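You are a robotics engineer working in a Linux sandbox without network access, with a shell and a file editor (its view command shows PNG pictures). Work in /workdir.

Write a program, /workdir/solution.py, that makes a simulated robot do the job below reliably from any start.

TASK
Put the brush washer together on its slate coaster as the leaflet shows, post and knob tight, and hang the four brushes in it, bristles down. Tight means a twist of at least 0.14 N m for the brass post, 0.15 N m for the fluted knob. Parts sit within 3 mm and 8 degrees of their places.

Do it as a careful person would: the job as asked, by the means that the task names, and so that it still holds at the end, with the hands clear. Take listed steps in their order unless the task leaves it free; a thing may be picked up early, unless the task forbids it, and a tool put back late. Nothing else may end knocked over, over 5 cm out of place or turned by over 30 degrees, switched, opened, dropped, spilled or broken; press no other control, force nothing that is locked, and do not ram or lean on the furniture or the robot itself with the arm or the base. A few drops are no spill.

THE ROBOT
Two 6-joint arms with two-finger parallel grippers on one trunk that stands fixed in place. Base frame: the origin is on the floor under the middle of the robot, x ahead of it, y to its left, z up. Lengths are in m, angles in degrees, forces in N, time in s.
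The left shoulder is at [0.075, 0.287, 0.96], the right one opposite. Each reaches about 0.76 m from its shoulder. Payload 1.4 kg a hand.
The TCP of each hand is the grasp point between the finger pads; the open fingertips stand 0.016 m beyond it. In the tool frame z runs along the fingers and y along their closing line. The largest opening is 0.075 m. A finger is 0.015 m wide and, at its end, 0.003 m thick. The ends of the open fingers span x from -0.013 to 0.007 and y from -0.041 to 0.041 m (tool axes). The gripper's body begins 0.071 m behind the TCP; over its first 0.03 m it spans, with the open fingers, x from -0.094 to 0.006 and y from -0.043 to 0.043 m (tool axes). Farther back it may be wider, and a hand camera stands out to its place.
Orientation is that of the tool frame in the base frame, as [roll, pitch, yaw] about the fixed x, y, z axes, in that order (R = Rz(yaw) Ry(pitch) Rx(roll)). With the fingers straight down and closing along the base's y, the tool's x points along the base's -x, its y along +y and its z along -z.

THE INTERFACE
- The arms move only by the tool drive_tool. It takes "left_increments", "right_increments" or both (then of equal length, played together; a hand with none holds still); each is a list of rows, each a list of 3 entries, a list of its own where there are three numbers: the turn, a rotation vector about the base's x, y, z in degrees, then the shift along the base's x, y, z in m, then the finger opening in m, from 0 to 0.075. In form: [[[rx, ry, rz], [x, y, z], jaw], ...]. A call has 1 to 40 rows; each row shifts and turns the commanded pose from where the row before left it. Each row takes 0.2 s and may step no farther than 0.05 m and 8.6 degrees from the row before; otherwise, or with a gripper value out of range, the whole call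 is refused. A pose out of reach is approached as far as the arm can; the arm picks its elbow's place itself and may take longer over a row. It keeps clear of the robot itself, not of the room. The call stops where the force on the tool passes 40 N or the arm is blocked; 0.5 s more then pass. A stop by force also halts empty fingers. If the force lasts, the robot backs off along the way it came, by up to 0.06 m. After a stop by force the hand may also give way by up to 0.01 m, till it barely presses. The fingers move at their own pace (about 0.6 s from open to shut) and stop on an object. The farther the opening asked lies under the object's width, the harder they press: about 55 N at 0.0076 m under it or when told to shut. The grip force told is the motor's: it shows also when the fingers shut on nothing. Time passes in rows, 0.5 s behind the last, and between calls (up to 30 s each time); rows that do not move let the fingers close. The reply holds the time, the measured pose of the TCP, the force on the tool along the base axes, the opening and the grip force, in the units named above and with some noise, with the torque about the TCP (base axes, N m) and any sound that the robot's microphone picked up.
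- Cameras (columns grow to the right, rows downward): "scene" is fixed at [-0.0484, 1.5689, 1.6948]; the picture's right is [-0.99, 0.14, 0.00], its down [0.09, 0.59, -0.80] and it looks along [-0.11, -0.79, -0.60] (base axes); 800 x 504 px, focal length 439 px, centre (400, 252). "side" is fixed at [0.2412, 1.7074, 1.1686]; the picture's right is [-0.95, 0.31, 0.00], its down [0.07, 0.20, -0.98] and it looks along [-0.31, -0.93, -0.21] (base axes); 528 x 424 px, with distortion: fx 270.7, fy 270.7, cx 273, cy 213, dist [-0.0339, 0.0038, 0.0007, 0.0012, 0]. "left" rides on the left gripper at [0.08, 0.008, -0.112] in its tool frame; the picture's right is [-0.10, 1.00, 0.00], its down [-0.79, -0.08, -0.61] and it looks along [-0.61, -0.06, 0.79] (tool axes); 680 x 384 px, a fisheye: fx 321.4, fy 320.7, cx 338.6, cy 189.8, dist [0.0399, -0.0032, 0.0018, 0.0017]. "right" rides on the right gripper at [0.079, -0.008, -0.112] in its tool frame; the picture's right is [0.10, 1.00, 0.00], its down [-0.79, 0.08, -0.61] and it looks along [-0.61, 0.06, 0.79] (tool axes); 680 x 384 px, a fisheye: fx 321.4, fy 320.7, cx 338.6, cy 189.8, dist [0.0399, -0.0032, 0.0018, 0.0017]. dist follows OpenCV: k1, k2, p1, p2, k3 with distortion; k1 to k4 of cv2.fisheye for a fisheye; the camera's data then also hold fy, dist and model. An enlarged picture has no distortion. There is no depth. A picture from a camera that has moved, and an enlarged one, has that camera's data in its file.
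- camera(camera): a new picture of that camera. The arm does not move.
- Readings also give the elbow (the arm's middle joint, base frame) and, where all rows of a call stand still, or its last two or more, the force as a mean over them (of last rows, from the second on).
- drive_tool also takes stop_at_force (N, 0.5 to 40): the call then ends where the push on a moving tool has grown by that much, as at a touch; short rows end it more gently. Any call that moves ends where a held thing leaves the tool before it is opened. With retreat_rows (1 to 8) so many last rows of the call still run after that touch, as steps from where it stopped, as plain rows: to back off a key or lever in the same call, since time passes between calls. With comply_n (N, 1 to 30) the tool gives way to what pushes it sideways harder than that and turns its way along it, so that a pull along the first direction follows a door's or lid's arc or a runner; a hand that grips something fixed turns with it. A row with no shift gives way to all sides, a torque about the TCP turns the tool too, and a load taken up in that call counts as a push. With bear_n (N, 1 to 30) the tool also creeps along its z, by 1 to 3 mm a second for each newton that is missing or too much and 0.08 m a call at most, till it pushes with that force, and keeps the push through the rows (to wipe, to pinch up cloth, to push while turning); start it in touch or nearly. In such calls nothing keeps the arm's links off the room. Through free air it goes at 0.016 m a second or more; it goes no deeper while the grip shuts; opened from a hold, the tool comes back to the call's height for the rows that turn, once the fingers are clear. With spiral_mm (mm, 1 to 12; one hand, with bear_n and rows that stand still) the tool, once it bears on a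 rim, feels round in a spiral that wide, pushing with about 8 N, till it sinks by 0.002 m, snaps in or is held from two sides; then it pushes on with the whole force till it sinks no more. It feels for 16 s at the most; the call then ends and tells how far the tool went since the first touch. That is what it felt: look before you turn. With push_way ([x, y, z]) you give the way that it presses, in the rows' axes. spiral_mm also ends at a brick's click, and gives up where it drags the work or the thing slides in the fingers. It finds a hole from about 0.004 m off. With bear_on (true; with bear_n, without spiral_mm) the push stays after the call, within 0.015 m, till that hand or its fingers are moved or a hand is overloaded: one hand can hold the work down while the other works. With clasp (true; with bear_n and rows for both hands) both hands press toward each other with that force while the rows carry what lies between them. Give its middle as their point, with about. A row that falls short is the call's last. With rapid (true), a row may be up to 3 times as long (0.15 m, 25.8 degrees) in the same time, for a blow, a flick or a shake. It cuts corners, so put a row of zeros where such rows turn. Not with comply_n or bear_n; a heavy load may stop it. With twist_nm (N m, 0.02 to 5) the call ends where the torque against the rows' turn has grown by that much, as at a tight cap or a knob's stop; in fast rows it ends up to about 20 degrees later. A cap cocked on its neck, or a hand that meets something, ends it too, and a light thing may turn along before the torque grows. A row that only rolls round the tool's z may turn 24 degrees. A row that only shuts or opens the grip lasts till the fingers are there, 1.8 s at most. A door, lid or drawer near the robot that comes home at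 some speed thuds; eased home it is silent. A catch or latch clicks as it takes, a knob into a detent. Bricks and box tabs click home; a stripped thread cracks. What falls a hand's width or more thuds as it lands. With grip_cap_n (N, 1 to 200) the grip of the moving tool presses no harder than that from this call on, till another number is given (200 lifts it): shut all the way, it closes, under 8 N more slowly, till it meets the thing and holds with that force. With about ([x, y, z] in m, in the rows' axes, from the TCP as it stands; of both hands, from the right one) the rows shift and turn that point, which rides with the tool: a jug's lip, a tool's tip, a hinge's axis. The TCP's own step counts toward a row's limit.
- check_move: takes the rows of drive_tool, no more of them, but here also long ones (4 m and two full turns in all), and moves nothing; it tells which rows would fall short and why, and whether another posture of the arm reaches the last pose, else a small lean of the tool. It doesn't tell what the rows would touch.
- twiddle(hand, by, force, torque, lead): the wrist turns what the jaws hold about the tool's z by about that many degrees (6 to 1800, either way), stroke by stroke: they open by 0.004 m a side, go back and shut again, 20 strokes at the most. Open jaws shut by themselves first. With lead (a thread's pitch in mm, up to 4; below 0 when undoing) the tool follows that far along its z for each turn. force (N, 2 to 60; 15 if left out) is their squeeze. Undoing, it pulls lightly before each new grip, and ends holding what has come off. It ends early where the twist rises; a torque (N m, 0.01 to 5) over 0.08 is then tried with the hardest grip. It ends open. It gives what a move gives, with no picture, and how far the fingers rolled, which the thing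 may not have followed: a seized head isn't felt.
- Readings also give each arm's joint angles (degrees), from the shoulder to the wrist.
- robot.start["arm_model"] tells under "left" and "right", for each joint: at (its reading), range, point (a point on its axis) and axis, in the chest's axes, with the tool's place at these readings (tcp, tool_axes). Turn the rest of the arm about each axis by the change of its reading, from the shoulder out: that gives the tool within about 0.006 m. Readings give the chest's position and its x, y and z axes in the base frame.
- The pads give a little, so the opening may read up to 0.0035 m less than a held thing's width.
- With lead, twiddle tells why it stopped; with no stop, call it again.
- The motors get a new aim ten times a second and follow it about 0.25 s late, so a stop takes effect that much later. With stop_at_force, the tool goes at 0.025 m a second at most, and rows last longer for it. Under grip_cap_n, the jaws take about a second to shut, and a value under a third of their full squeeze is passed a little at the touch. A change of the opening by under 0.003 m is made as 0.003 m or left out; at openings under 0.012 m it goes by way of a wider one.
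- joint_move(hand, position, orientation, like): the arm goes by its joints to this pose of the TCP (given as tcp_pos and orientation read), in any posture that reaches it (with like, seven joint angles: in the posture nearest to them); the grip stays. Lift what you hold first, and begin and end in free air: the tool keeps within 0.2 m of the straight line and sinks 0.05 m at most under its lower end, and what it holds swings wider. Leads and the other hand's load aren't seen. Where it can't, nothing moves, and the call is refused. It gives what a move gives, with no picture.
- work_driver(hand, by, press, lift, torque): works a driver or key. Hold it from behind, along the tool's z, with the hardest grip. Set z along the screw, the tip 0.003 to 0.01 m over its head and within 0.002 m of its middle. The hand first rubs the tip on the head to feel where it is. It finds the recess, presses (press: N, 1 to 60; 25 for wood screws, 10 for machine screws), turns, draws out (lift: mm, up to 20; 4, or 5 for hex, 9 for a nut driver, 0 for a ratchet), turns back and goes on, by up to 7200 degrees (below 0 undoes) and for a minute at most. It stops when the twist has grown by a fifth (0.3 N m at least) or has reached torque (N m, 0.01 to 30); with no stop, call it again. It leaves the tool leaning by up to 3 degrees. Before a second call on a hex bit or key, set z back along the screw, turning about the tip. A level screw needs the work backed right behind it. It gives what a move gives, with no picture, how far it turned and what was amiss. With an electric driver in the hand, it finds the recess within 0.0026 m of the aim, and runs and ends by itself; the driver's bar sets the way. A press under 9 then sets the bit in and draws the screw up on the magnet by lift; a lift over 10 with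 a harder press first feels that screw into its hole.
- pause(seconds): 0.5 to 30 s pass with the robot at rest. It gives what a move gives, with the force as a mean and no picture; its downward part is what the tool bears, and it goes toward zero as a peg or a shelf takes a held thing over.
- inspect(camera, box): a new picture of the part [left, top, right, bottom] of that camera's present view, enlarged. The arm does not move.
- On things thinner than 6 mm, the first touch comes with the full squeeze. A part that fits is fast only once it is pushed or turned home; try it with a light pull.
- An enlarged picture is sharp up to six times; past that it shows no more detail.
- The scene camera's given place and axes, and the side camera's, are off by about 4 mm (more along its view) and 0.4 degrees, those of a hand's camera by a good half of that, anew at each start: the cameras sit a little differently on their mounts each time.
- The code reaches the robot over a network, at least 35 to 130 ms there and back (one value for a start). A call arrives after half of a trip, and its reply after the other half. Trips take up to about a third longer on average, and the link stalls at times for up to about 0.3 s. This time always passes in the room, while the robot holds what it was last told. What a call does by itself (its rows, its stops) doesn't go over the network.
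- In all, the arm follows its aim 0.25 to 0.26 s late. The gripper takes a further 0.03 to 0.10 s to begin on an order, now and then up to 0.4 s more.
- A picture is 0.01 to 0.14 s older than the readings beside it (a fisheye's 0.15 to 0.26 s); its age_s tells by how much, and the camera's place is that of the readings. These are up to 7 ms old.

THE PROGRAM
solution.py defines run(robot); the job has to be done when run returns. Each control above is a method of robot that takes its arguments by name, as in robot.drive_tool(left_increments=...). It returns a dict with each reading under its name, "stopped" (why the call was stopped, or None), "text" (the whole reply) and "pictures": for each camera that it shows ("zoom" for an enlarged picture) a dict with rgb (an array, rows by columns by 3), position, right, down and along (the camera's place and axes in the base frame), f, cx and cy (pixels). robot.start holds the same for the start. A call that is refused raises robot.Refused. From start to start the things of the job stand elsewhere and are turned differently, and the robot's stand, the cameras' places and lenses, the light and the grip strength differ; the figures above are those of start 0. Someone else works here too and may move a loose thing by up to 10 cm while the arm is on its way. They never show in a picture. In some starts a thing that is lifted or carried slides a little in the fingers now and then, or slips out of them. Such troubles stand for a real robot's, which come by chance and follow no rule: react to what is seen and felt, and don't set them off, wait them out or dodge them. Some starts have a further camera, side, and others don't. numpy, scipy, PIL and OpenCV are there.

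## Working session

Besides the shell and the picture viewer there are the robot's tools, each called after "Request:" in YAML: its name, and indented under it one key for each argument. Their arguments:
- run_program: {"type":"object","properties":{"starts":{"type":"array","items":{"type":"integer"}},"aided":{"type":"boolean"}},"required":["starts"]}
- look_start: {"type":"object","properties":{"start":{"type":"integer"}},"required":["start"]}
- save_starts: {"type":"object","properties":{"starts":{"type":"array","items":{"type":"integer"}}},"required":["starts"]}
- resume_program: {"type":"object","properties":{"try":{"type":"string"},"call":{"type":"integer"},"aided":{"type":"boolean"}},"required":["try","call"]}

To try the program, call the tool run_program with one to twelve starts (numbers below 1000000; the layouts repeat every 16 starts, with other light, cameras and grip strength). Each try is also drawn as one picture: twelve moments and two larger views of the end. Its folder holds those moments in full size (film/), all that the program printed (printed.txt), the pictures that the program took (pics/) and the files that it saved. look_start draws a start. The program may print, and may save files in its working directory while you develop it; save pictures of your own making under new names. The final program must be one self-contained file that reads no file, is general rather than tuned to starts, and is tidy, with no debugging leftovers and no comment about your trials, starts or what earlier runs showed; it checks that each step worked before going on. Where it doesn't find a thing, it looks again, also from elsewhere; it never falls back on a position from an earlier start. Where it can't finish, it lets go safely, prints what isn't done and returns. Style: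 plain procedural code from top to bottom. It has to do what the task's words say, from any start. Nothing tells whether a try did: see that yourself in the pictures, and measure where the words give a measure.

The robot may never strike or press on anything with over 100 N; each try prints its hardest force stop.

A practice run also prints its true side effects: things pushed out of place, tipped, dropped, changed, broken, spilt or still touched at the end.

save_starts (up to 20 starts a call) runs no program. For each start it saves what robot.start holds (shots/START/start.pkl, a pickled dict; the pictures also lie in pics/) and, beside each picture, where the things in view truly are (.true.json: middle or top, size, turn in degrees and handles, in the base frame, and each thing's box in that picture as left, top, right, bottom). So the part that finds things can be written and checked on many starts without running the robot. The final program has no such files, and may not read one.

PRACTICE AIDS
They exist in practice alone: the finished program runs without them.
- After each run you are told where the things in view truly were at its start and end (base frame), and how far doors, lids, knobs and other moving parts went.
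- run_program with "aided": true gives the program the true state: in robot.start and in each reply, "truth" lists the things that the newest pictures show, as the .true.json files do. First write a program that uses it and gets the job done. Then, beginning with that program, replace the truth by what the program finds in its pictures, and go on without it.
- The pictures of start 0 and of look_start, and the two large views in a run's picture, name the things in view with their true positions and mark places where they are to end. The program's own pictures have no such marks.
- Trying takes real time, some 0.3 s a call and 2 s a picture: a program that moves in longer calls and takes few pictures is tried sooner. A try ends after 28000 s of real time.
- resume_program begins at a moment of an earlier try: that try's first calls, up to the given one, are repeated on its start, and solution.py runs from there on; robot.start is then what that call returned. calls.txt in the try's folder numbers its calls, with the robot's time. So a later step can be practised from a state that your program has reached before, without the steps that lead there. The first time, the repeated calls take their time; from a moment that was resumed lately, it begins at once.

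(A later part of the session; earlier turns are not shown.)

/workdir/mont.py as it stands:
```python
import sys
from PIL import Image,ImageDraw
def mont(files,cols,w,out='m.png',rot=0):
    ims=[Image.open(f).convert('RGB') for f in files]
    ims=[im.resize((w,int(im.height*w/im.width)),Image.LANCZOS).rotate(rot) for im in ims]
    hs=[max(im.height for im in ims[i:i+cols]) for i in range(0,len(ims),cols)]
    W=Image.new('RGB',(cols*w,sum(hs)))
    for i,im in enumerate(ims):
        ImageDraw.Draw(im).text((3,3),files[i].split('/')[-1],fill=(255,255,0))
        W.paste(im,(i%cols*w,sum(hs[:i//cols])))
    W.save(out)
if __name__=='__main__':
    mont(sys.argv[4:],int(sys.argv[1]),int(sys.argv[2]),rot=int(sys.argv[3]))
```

View /workdir/m.png

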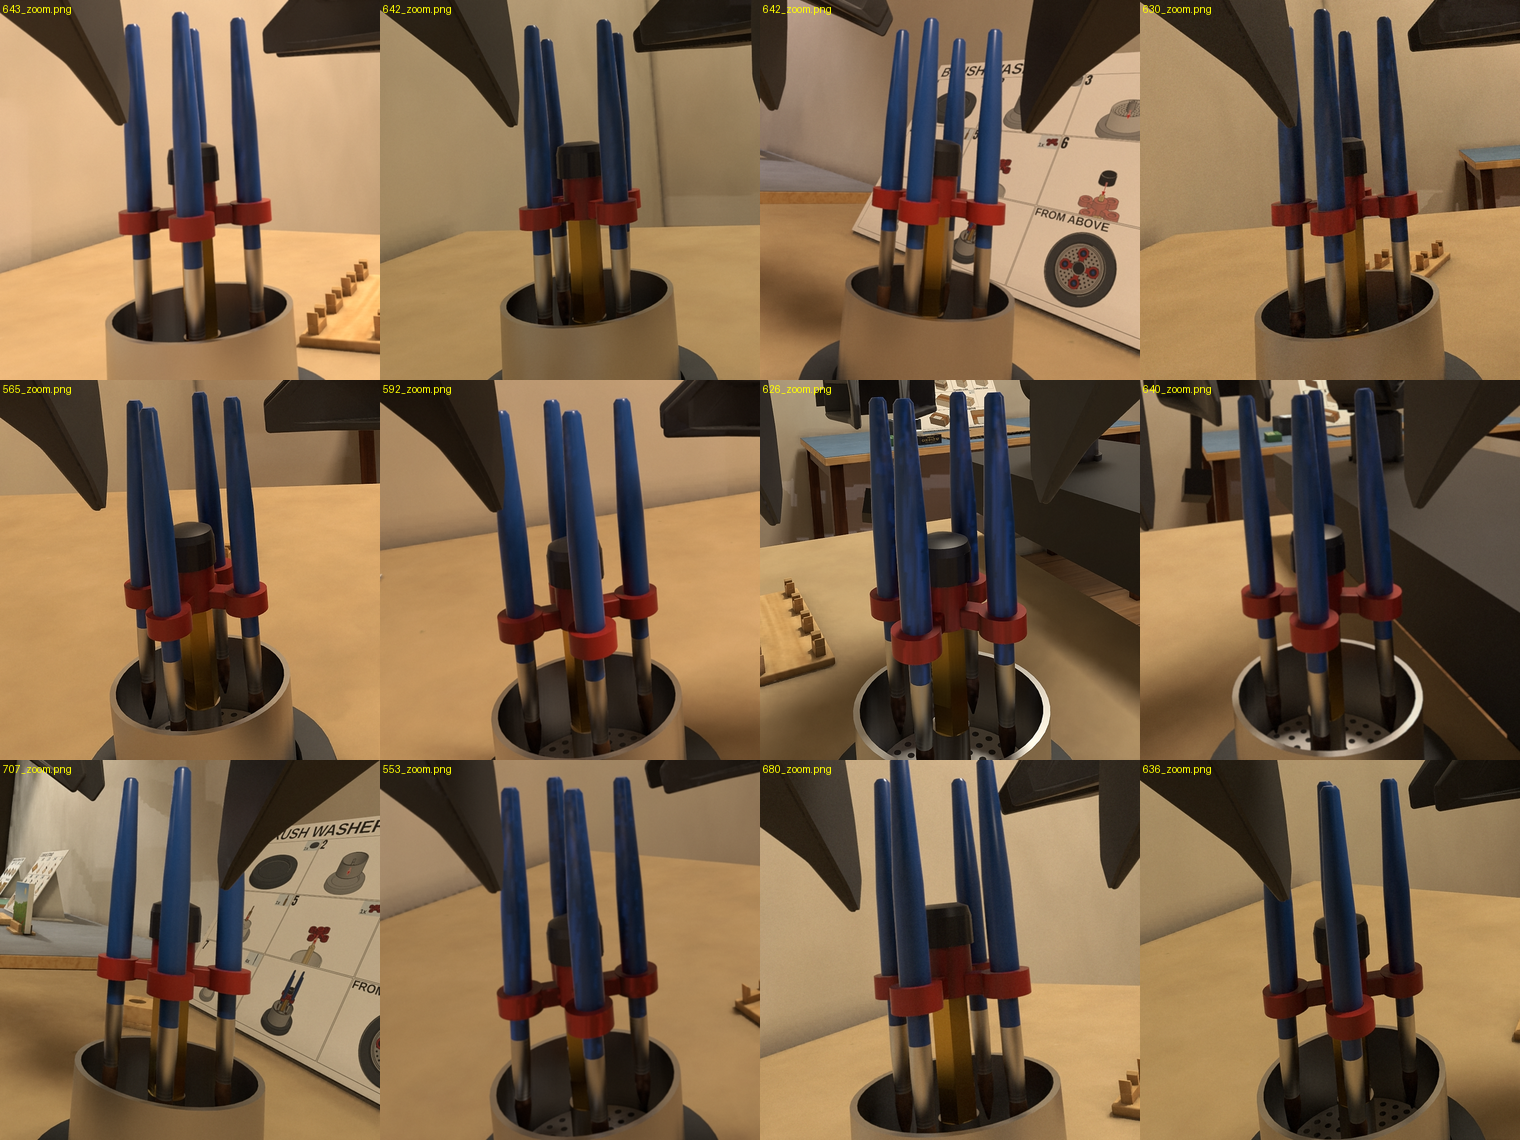

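Request:
run_program:
  starts: [248,249,250,251,252,253,254,255,256,257,258,259]
  aided: false

```text
start 248: the program ran to its end; ended at 853 s after 546 calls; force stops 0; side effects: none; picture: runs/045_start248/film.png
truly, at the start (base frame, m): slate coaster middle [0.429, 0.033, 0.751], turned 65.0 degrees; steel rinsing pot middle [0.245, 0.229, 0.768], turned 127.0 degrees; sieve plate middle [0.381, 0.319, 0.76], turned -100.0 degrees; brush holder middle [0.346, 0.621, 0.751], turned -39.0 degrees; wash brush middle [0.449, -0.11, 0.76], turned -107.0 degrees; wash brush middle [0.436, -0.152, 0.76], turned -107.0 degrees; wash brush middle [0.423, -0.194, 0.76], turned -107.0 degrees; wash brush middle [0.41, -0.236, 0.76], turned -107.0 degrees; brass post middle [0.414, 0.442, 0.788], turned -57.0 degrees; fluted knob middle [0.213, 0.088, 0.749], turned -9.0 degrees; post block middle [0.414, 0.442, 0.752], turned -57.0 degrees; brush rest middle [0.429, -0.173, 0.751], turned -17.0 degrees; leaflet middle [0.628, 0.416, 0.873], turned -78.0 degrees
truly, at the end (base frame, m): slate coaster middle [0.429, 0.033, 0.751], turned 65.0 degrees; steel rinsing pot middle [0.429, 0.033, 0.784], turned 70.0 degrees; sieve plate middle [0.429, 0.033, 0.78], turned 151.0 degrees; brush holder middle [0.43, 0.032, 0.863], turned 28.0 degrees; wash brush middle [0.416, 0.058, 0.872], turned -66.0 degrees; wash brush middle [0.443, 0.008, 0.872], turned -82.0 degrees; wash brush middle [0.405, 0.018, 0.872], turned -42.0 degrees; wash brush middle [0.454, 0.046, 0.872], turned -57.0 degrees; brass post middle [0.429, 0.033, 0.842], turned 168.0 degrees; fluted knob middle [0.429, 0.033, 0.883], turned 60.0 degrees; post block middle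 [0.41, 0.44, 0.752], turned -58.0 degrees; leaflet middle [0.628, 0.416, 0.873], turned -78.0 degrees
pot: the pot is not where it was
The brush washer is together and the four brushes hang in it.

start 249: the program ran to its end; ended at 785 s after 552 calls; force stops 0; side effects: none; picture: runs/045_start249/film.png
truly, at the start (base frame, m): slate coaster middle [0.446, 0.059, 0.751], turned 129.0 degrees; steel rinsing pot middle [0.361, 0.238, 0.768], turned 49.0 degrees; sieve plate middle [0.612, 0.12, 0.76], turned 94.0 degrees; brush holder middle [0.455, 0.469, 0.751], turned -110.0 degrees; wash brush middle [0.418, -0.212, 0.76], turned -65.0 degrees; wash brush middle [0.436, -0.252, 0.76], turned -65.0 degrees; wash brush middle [0.455, -0.292, 0.76], turned -65.0 degrees; wash brush middle [0.473, -0.332, 0.76], turned -65.0 degrees; brass post middle [0.484, 0.354, 0.788], turned -105.0 degrees; fluted knob middle [0.638, -0.052, 0.749], turned -134.0 degrees; brush rest middle [0.446, -0.272, 0.751], turned 25.0 degrees; post block middle [0.484, 0.354, 0.752], turned -105.0 degrees
truly, at the end (base frame, m): slate coaster middle [0.446, 0.059, 0.751], turned 128.0 degrees; steel rinsing pot middle [0.445, 0.059, 0.784], turned -43.0 degrees; sieve plate middle [0.445, 0.059, 0.78], turned 17.0 degrees; brush holder middle [0.445, 0.059, 0.863], turned -6.0 degrees; wash brush middle [0.442, 0.032, 0.872], turned -47.0 degrees; wash brush middle [0.418, 0.063, 0.872], turned -38.0 degrees; wash brush middle [0.473, 0.057, 0.872], turned -60.0 degrees; wash brush middle [0.448, 0.088, 0.872], turned -59.0 degrees; brass post middle [0.445, 0.059, 0.842], turned 120.0 degrees; fluted knob middle [0.445, 0.059, 0.883],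 turned 17.0 degrees; post block middle [0.478, 0.354, 0.752], turned -105.0 degrees; brush rest middle [0.446, -0.272, 0.751], turned 25.0 degrees
The brush washer is together and the four brushes hang in it.

start 250: the program ran to its end; ended at 809 s after 555 calls; force stops 0; side effects: none; picture: runs/045_start250/film.png
truly, at the start (base frame, m): slate coaster middle [0.486, 0.087, 0.751], turned 127.0 degrees; steel rinsing pot middle [0.352, 0.265, 0.768], turned -125.0 degrees; sieve plate middle [0.498, 0.274, 0.76], turned -74.0 degrees; brush holder middle [0.41, 0.515, 0.751], turned 174.0 degrees; wash brush middle [0.504, -0.098, 0.76], turned -104.0 degrees; wash brush middle [0.493, -0.141, 0.76], turned -104.0 degrees; wash brush middle [0.482, -0.183, 0.76], turned -104.0 degrees; wash brush middle [0.471, -0.226, 0.76], turned -104.0 degrees; brass post middle [0.407, 0.41, 0.788], turned -73.0 degrees; fluted knob middle [0.315, 0.061, 0.749], turned -145.0 degrees; post block middle [0.407, 0.41, 0.752], turned -73.0 degrees; brush rest middle [0.487, -0.162, 0.751], turned -14.0 degrees; leaflet middle [0.743, 0.351, 0.873], turned -78.0 degrees
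truly, at the end (base frame, m): slate coaster middle [0.486, 0.087, 0.751], turned 127.0 degrees; steel rinsing pot middle [0.486, 0.087, 0.784], turned 74.0 degrees; sieve plate middle [0.486, 0.087, 0.78], turned 120.0 degrees; brush holder middle [0.485, 0.087, 0.863], turned -158.0 degrees; wash brush middle [0.511, 0.097, 0.872], turned -91.0 degrees; wash brush middle [0.459, 0.076, 0.872], turned -105.0 degrees; wash brush middle [0.495, 0.061, 0.872], turned -73.0 degrees; wash brush middle [0.475, 0.112, 0.872], turned -39.0 degrees; brass post middle [0.486, 0.087, 0.842], turned 56.0 degrees; fluted knob middle [0.486, 0.087, 0.883], turned -68.0 degrees; post block middle [0.403, 0.409, 0.752], turned -73.0 degrees
The brush washer is together and the four brushes hang in it.

start 251: the program ran to its end; ended at 816 s after 535 calls; force stops 0; side effects: none; picture: runs/045_start251/film.png
truly, at the start (base frame, m): slate coaster middle [0.392, -0.021, 0.751], turned -168.0 degrees; steel rinsing pot middle [0.224, 0.271, 0.768], turned 71.0 degrees; sieve plate middle [0.399, 0.2, 0.76], turned -89.0 degrees; brush holder middle [0.416, 0.463, 0.751], turned 37.0 degrees; wash brush middle [0.422, -0.223, 0.76], turned -105.0 degrees; wash brush middle [0.411, -0.266, 0.76], turned -105.0 degrees; wash brush middle [0.399, -0.308, 0.76], turned -105.0 degrees; wash brush middle [0.388, -0.351, 0.76], turned -105.0 degrees; brass post middle [0.513, 0.256, 0.788], turned -115.0 degrees; fluted knob middle [0.312, 0.115, 0.749], turned 156.0 degrees; brush rest middle [0.405, -0.287, 0.751], turned -15.0 degrees; post block middle [0.513, 0.256, 0.752], turned -115.0 degrees; leaflet middle [0.682, 0.293, 0.873], turned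 -87.0 degrees
truly, at the end (base frame, m): slate coaster middle [0.392, -0.021, 0.751], turned -168.0 degrees; steel rinsing pot middle [0.393, -0.021, 0.784], turned -46.0 degrees; sieve plate middle [0.393, -0.021, 0.78], turned 180.0 degrees; brush holder middle [0.392, -0.021, 0.863], turned 123.0 degrees; wash brush middle [0.369, -0.036, 0.872], turned -83.0 degrees; wash brush middle [0.416, -0.005, 0.872], turned -25.0 degrees; wash brush middle [0.378, 0.002, 0.872], turned -80.0 degrees; wash brush middle [0.408, -0.044, 0.872], turned -27.0 degrees; brass post middle [0.393, -0.021, 0.842], turned 104.0 degrees; fluted knob middle [0.393, -0.021, 0.883], turned -92.0 degrees; brush rest middle [0.405, -0.285, 0.751], turned -14.0 degrees; post block middle [0.506, 0.257, 0.752], turned -115.0 degrees
The brush washer is together and the four brushes hang in it.

start 252: the program ran to its end; ended at 1002 s after 624 calls; force stops 0; side effects: none; picture: runs/045_start252/film.png
truly, at the start (base frame, m): slate coaster middle [0.455, -0.025, 0.751], turned 94.0 degrees; steel rinsing pot middle [0.358, 0.245, 0.768], turned -5.0 degrees; sieve plate middle [0.5, 0.206, 0.76], turned -160.0 degrees; brush holder middle [0.572, 0.521, 0.751], turned -167.0 degrees; wash brush middle [0.451, -0.188, 0.76], turned -83.0 degrees; wash brush middle [0.456, -0.232, 0.76], turned -83.0 degrees; wash brush middle [0.461, -0.275, 0.76], turned -83.0 degrees; wash brush middle [0.467, -0.319, 0.76], turned -83.0 degrees; brass post middle [0.42, 0.421, 0.788], turned -115.0 degrees; fluted knob middle [0.558, 0.062, 0.749], turned -175.0 degrees; post block middle [0.42, 0.421, 0.752], turned -115.0 degrees; brush rest middle [0.459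, -0.253, 0.751], turned 7.0 degrees
truly, at the end (base frame, m): slate coaster middle [0.455, -0.025, 0.751], turned 94.0 degrees; steel rinsing pot middle [0.455, -0.024, 0.784], turned -48.0 degrees; sieve plate middle [0.455, -0.025, 0.78], turned 150.0 degrees; brush holder middle [0.454, -0.025, 0.863], turned -46.0 degrees; wash brush middle [0.435, -0.004, 0.872], turned -103.0 degrees; wash brush middle [0.434, -0.044, 0.872], turned -91.0 degrees; wash brush middle [0.474, -0.044, 0.872], turned -86.0 degrees; wash brush middle [0.474, -0.005, 0.872], turned -85.0 degrees; brass post middle [0.455, -0.024, 0.842], turned 159.0 degrees; fluted knob middle [0.455, -0.024, 0.883], turned -37.0 degrees; post block middle [0.411, 0.417, 0.752], turned -114.0 degrees; brush rest middle [0.459, -0.252, 0.751], turned 8.0 degrees
The brush washer is together and the four brushes hang in it.

start 253: the program ran to its end; ended at 918 s after 624 calls; force stops 0; side effects: none; picture: runs/045_start253/film.png
truly, at the start (base frame, m): slate coaster middle [0.529, -0.11, 0.751], turned -69.0 degrees; steel rinsing pot middle [0.494, 0.204, 0.768], turned -176.0 degrees; sieve plate middle [0.477, 0.071, 0.76], turned 175.0 degrees; brush holder middle [0.433, 0.336, 0.751], turned 164.0 degrees; wash brush middle [0.396, -0.26, 0.76], turned -97.0 degrees; wash brush middle [0.391, -0.304, 0.76], turned -97.0 degrees; wash brush middle [0.386, -0.347, 0.76], turned -97.0 degrees; wash brush middle [0.381, -0.391, 0.76], turned -97.0 degrees; brass post middle [0.59, 0.235, 0.788], turned -83.0 degrees; fluted knob middle [0.563, 0.078, 0.749], turned -44.0 degrees; brush rest middle [0.389, -0.325, 0.751], turned -7.0 degrees; post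 block middle [0.59, 0.235, 0.752], turned -83.0 degrees
truly, at the end (base frame, m): slate coaster middle [0.53, -0.11, 0.751], turned -69.0 degrees; steel rinsing pot middle [0.531, -0.109, 0.784], turned 111.0 degrees; sieve plate middle [0.531, -0.109, 0.78], turned 111.0 degrees; brush holder middle [0.53, -0.109, 0.863], turned 7.0 degrees; wash brush middle [0.557, -0.106, 0.872], turned -69.0 degrees; wash brush middle [0.527, -0.081, 0.872], turned -70.0 degrees; wash brush middle [0.533, -0.136, 0.872], turned -71.0 degrees; wash brush middle [0.502, -0.112, 0.872], turned -67.0 degrees; brass post middle [0.531, -0.109, 0.842], turned -168.0 degrees; fluted knob middle [0.531, -0.109, 0.883], turned 78.0 degrees; brush rest middle [0.388, -0.324, 0.751], turned -6.0 degrees
The brush washer is together and the four brushes hang in it.

start 254: the program ran to its end; ended at 1012 s after 646 calls; force stops 0; side effects: none; picture: runs/045_start254/film.png
truly, at the start (base frame, m): slate coaster middle [0.475, 0.067, 0.751], turned 7.0 degrees; steel rinsing pot middle [0.331, 0.259, 0.768], turned 78.0 degrees; sieve plate middle [0.56, 0.258, 0.76], turned -155.0 degrees; brush holder middle [0.39, 0.461, 0.751], turned 112.0 degrees; wash brush middle [0.487, -0.151, 0.76], turned -69.0 degrees; wash brush middle [0.503, -0.192, 0.76], turned -69.0 degrees; wash brush middle [0.519, -0.233, 0.76], turned -69.0 degrees; wash brush middle [0.535, -0.274, 0.76], turned -69.0 degrees; brass post middle [0.416, 0.361, 0.788], turned -98.0 degrees; fluted knob middle [0.422, -0.068, 0.749], turned 49.0 degrees; post block middle [0.416, 0.361, 0.752], turned -98.0 degrees; brush rest middle [0.511, -0.213, 0.751], turned 21.0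 degrees; leaflet middle [0.753, 0.294, 0.873], turned -83.0 degrees
truly, at the end (base frame, m): slate coaster middle [0.475, 0.067, 0.751], turned 7.0 degrees; steel rinsing pot middle [0.474, 0.068, 0.784], turned -178.0 degrees; sieve plate middle [0.474, 0.068, 0.78], turned -49.0 degrees; brush holder middle [0.474, 0.068, 0.863], turned 38.0 degrees; wash brush middle [0.457, 0.09, 0.872], turned -99.0 degrees; wash brush middle [0.451, 0.05, 0.872], turned -102.0 degrees; wash brush middle [0.491, 0.046, 0.872], turned 18.0 degrees; wash brush middle [0.495, 0.085, 0.872], turned -27.0 degrees; brass post middle [0.474, 0.068, 0.842], turned -45.0 degrees; fluted knob middle [0.474, 0.068, 0.883], turned 20.0 degrees; post block middle [0.41, 0.361, 0.752], turned -98.0 degrees; brush rest middle [0.511, -0.213, 0.751], turned 21.0 degrees
knob: a pose was out of reach of the left arm
The brush washer is together and the four brushes hang in it.

start 255: the program ran to its end; ended at 902 s after 585 calls; force stops 0; side effects: none; picture: runs/045_start255/film.png
truly, at the start (base frame, m): slate coaster middle [0.425, 0.005, 0.751], turned -106.0 degrees; steel rinsing pot middle [0.228, 0.175, 0.768], turned -58.0 degrees; sieve plate middle [0.378, 0.208, 0.76], turned -12.0 degrees; brush holder middle [0.212, 0.33, 0.751], turned -174.0 degrees; wash brush middle [0.449, -0.187, 0.76], turned -114.0 degrees; wash brush middle [0.431, -0.227, 0.76], turned -114.0 degrees; wash brush middle [0.413, -0.268, 0.76], turned -114.0 degrees; wash brush middle [0.395, -0.308, 0.76], turned -114.0 degrees; brass post middle [0.331, 0.32, 0.788], turned -115.0 degrees; fluted knob middle [0.254, 0.021, 0.749], turned -88.0 degrees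; post block middle [0.331, 0.32, 0.752], turned -115.0 degrees; leaflet middle [0.652, 0.227, 0.873], turned -85.0 degrees; brush rest middle [0.422, -0.248, 0.751], turned -24.0 degrees
truly, at the end (base frame, m): slate coaster middle [0.425, 0.005, 0.751], turned -107.0 degrees; steel rinsing pot middle [0.425, 0.005, 0.784], turned 136.0 degrees; sieve plate middle [0.425, 0.004, 0.78], turned -155.0 degrees; brush holder middle [0.424, 0.005, 0.863], turned 164.0 degrees; wash brush middle [0.452, -0.002, 0.872], turned -65.0 degrees; wash brush middle [0.417, -0.021, 0.872], turned -80.0 degrees; wash brush middle [0.398, 0.013, 0.872], turned -72.0 degrees; wash brush middle [0.432, 0.032, 0.872], turned -45.0 degrees; brass post middle [0.425, 0.005, 0.842], turned 58.0 degrees; fluted knob middle [0.425, 0.005, 0.883], turned -47.0 degrees; post block middle [0.325, 0.32, 0.752], turned -115.0 degrees; brush rest middle [0.422, -0.245, 0.751], turned -23.0 degrees
The brush washer is together and the four brushes hang in it.

start 256: the program ran to its end; ended at 845 s after 585 calls; force stops 0; side effects: none; picture: runs/045_start256/film.png
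truly, at the start (base frame, m): slate coaster middle [0.388, -0.022, 0.751], turned 1.0 degrees; steel rinsing pot middle [0.593, -0.163, 0.768], turned -94.0 degrees; sieve plate middle [0.557, -0.002, 0.76], turned 24.0 degrees; brush holder middle [0.438, 0.276, 0.751], turned 58.0 degrees; wash brush middle [0.487, -0.272, 0.76], turned -97.0 degrees; wash brush middle [0.482, -0.316, 0.76], turned -97.0 degrees; wash brush middle [0.476, -0.36, 0.76], turned -97.0 degrees; wash brush middle [0.47, -0.403, 0.76], turned -97.0 degrees; brass post middle [0.599, 0.276, 0.788], turned -87.0 degrees; fluted knob middle [0.489, -0.187, 0.749], turned -84.0 degrees; brush rest middle [0.479, -0.338, 0.751], turned -7.0 degrees; post block middle [0.599, 0.276, 0.752], turned -87.0 degrees
truly, at the end (base frame, m): slate coaster middle [0.388, -0.022, 0.751], turned 1.0 degrees; steel rinsing pot middle [0.389, -0.023, 0.784], turned -110.0 degrees; sieve plate middle [0.389, -0.023, 0.78], turned -15.0 degrees; brush holder middle [0.389, -0.023, 0.863], turned -179.0 degrees; wash brush middle [0.389, 0.005, 0.872], turned -102.0 degrees; wash brush middle [0.388, -0.051, 0.872], turned -84.0 degrees; wash brush middle [0.36, -0.024, 0.872], turned 8.0 degrees; wash brush middle [0.416, -0.022, 0.872], turned -93.0 degrees; brass post middle [0.389, -0.023, 0.842], turned -174.0 degrees; fluted knob middle [0.389, -0.023, 0.883], turned 89.0 degrees; brush rest middle [0.479, -0.339, 0.751], turned -8.0 degrees
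The brush washer is together and the four brushes hang in it.

start 257: the program ran to its end; ended at 834 s after 563 calls; force stops 0; side effects: none; picture: runs/045_start257/film.png
truly, at the start (base frame, m): slate coaster middle [0.323, 0.071, 0.751], turned 25.0 degrees; steel rinsing pot middle [0.283, 0.27, 0.768], turned 178.0 degrees; sieve plate middle [0.54, 0.122, 0.76], turned 137.0 degrees; brush holder middle [0.369, 0.433, 0.751], turned -172.0 degrees; wash brush middle [0.422, -0.112, 0.76], turned -85.0 degrees; wash brush middle [0.426, -0.156, 0.76], turned -85.0 degrees; wash brush middle [0.429, -0.2, 0.76], turned -85.0 degrees; wash brush middle [0.433, -0.244, 0.76], turned -85.0 degrees; brass post middle [0.466, 0.339, 0.788], turned -52.0 degrees; fluted knob middle [0.579, -0.057, 0.749], turned -153.0 degrees; post block middle [0.466, 0.339, 0.752], turned -52.0 degrees; brush rest middle [0.427, -0.178, 0.751], turned 5.0 degrees
truly, at the end (base frame, m): slate coaster middle [0.323, 0.071, 0.751], turned 25.0 degrees; steel rinsing pot middle [0.322, 0.071, 0.784], turned -45.0 degrees; sieve plate middle [0.322, 0.071, 0.78], turned -120.0 degrees; brush holder middle [0.322, 0.071, 0.863], turned 102.0 degrees; wash brush middle [0.294, 0.066, 0.872], turned -27.0 degrees; wash brush middle [0.316, 0.098, 0.872], turned -53.0 degrees; wash brush middle [0.327, 0.044, 0.872], turned -22.0 degrees; wash brush middle [0.349, 0.077, 0.872], turned -60.0 degrees; brass post middle [0.322, 0.071, 0.842], turned -3.0 degrees; fluted knob middle [0.322, 0.071, 0.883], turned -172.0 degrees; post block middle [0.46, 0.339, 0.752], turned -52.0 degrees; leaflet middle [0.702, 0.439, 0.873], turned -98.0 degrees
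holder: the holder is not where it was
The brush washer is together and the four brushes hang in it.

start 258: the program ran to its end; ended at 844 s after 569 calls; force stops 0; side effects: none; picture: runs/045_start258/film.png
truly, at the start (base frame, m): slate coaster middle [0.35, 0.003, 0.751], turned 74.0 degrees; steel rinsing pot middle [0.304, 0.358, 0.768], turned 173.0 degrees; sieve plate middle [0.388, 0.171, 0.76], turned -73.0 degrees; brush holder middle [0.316, 0.538, 0.751], turned -95.0 degrees; wash brush middle [0.414, -0.187, 0.76], turned -85.0 degrees; wash brush middle [0.417, -0.231, 0.76], turned -85.0 degrees; wash brush middle [0.421, -0.275, 0.76], turned -85.0 degrees; wash brush middle [0.424, -0.318, 0.76], turned -85.0 degrees; brass post middle [0.432, 0.397, 0.788], turned -62.0 degrees; fluted knob middle [0.474, 0.0, 0.749], turned 1.0 degrees; brush rest middle [0.419, -0.253, 0.751], turned 5.0 degrees; post block middle [0.432, 0.397, 0.752], turned -62.0 degrees; leaflet middle [0.608, 0.316, 0.873], turned -83.0 degrees
truly, at the end (base frame, m): slate coaster middle [0.35, 0.003, 0.751], turned 74.0 degrees; steel rinsing pot middle [0.351, 0.004, 0.784], turned -130.0 degrees; sieve plate middle [0.351, 0.004, 0.78], turned 39.0 degrees; brush holder middle [0.351, 0.003, 0.863], turned 173.0 degrees; wash brush middle [0.355, 0.032, 0.872], turned -75.0 degrees; wash brush middle [0.323, 0.008, 0.872], turned -12.0 degrees; wash brush middle [0.347, -0.024, 0.872], turned -13.0 degrees; wash brush middle [0.379, 0.001, 0.872], turned -37.0 degrees; brass post middle [0.351, 0.004, 0.842], turned 8.0 degrees; fluted knob middle [0.351, 0.004, 0.883], turned -39.0 degrees; post block middle [0.426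, 0.395, 0.752], turned -62.0 degrees; brush rest middle [0.419, -0.253, 0.751], turned 5.0 degrees; leaflet middle [0.608, 0.316, 0.873], turned -83.0 degrees
sieve: the sieve is not where it was
brush 2: no way to carry the brush 2
The brush washer is together and the four brushes hang in it.

start 259: the program ran to its end; ended at 830 s after 549 calls; force stops 0; side effects: none; picture: runs/045_start259/film.png
truly, at the start (base frame, m): slate coaster middle [0.238, 0.044, 0.751], turned 83.0 degrees; steel rinsing pot middle [0.227, 0.236, 0.768], turned 118.0 degrees; sieve plate middle [0.467, 0.116, 0.76], turned 8.0 degrees; brush holder middle [0.441, 0.516, 0.751], turned 179.0 degrees; wash brush middle [0.433, -0.179, 0.76], turned -97.0 degrees; wash brush middle [0.427, -0.222, 0.76], turned -97.0 degrees; wash brush middle [0.422, -0.266, 0.76], turned -97.0 degrees; wash brush middle [0.417, -0.31, 0.76], turned -97.0 degrees; brass post middle [0.34, 0.284, 0.788], turned -90.0 degrees; fluted knob middle [0.401, -0.049, 0.749], turned -168.0 degrees; post block middle [0.34, 0.284, 0.752], turned -90.0 degrees; brush rest middle [0.425, -0.244, 0.751], turned -7.0 degrees; leaflet middle [0.646, 0.391, 0.873], turned -85.0 degrees
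truly, at the end (base frame, m): slate coaster middle [0.238, 0.044, 0.751], turned 82.0 degrees; steel rinsing pot middle [0.239, 0.044, 0.784], turned -177.0 degrees; sieve plate middle [0.239, 0.044, 0.78], turned 32.0 degrees; brush holder middle [0.238, 0.044, 0.863], turned 49.0 degrees; wash brush middle [0.217, 0.062, 0.872], turned 20.0 degrees; wash brush middle [0.22, 0.024, 0.872], turned -1.0 degrees; wash brush middle [0.26, 0.026, 0.872], turned 12.0 degrees; wash brush middle [0.257, 0.066, 0.872], turned 7.0 degrees; brass post middle [0.239, 0.044, 0.842], turned -62.0 degrees; fluted knob middle [0.239, 0.044, 0.883], turned 128.0 degrees; post block middle [0.335, 0.284, 0.752], turned -90.0 degrees; leaflet middle [0.646, 0.391, 0.873], turned -85.0 degrees; brush rest middle [0.424, -0.244, 0.751], turned -7.0 degrees
The brush washer is together and the four brushes hang in it.
```

```bash
cd /workdir && cmp solution.py final_044.py && echo same && files=""; for s in $(seq 248 259); do files="$files $(ls runs/045_start$s/pics/*zoom*.png | sort -V | tail -1)"; done; python3 mont.py 4 380 180 $files; ls -la m.png; wc -l solution.py
```

```text
same
-rw-r--r-- 1 agent agent 2122435 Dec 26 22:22 m.png
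1988 solution.py
```

View /workdir/m.png

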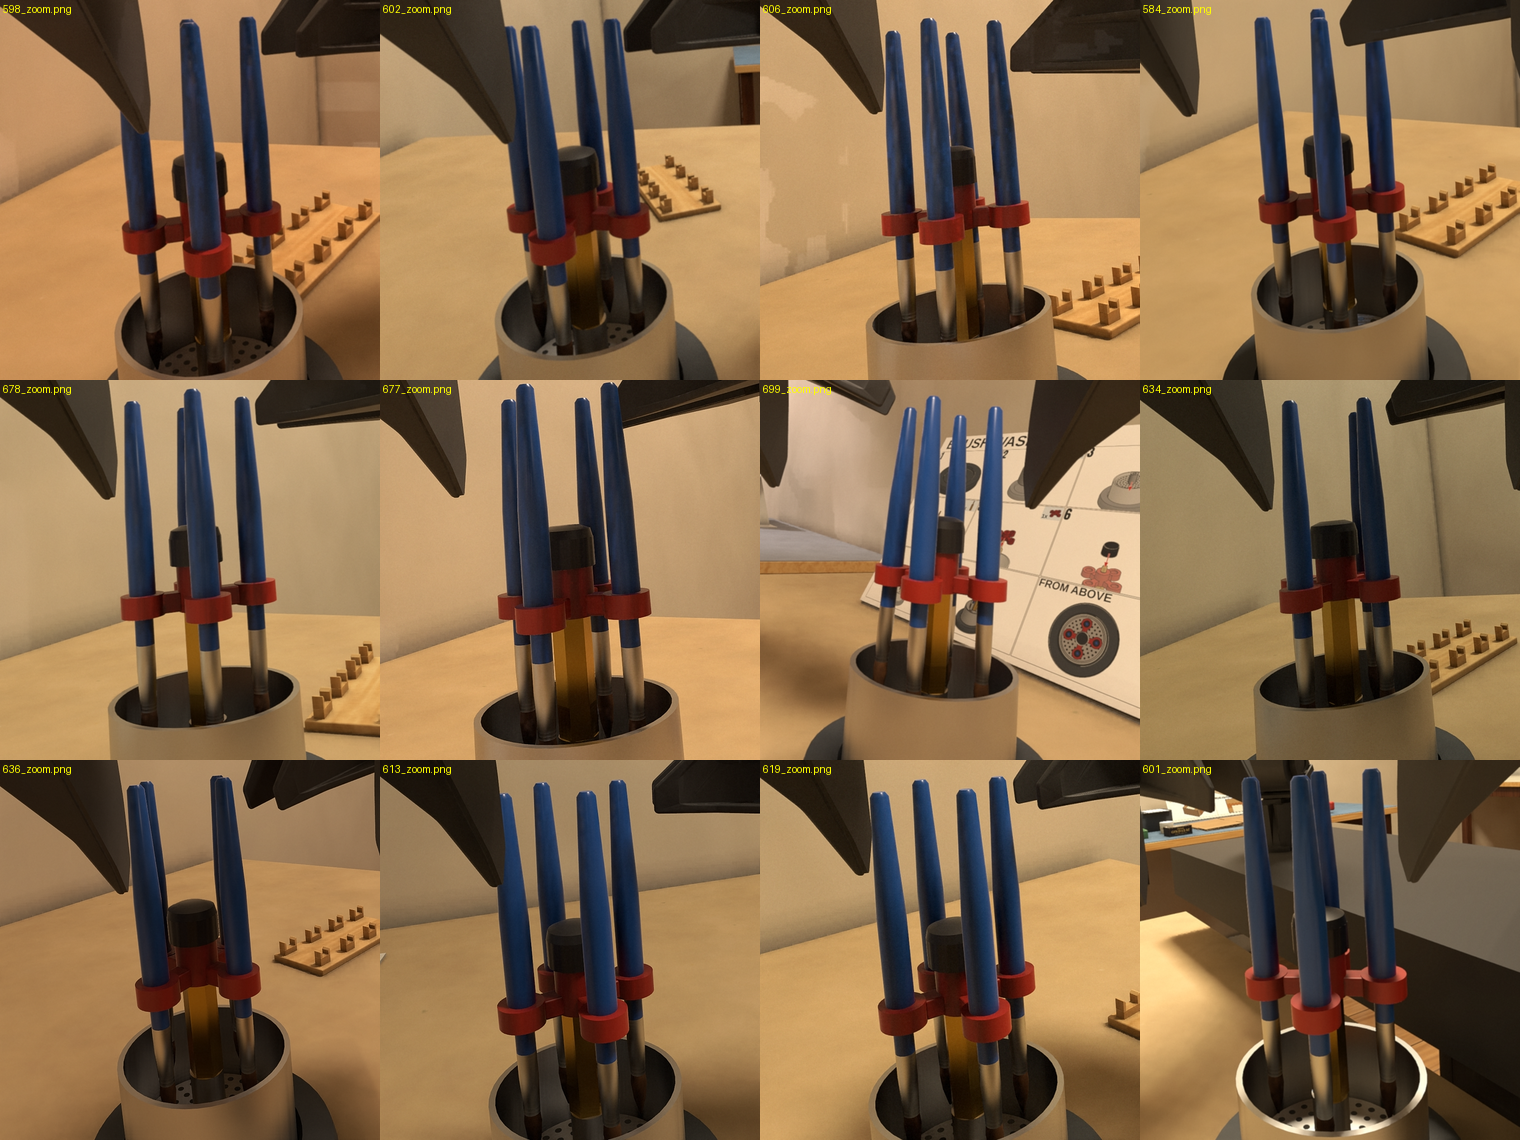

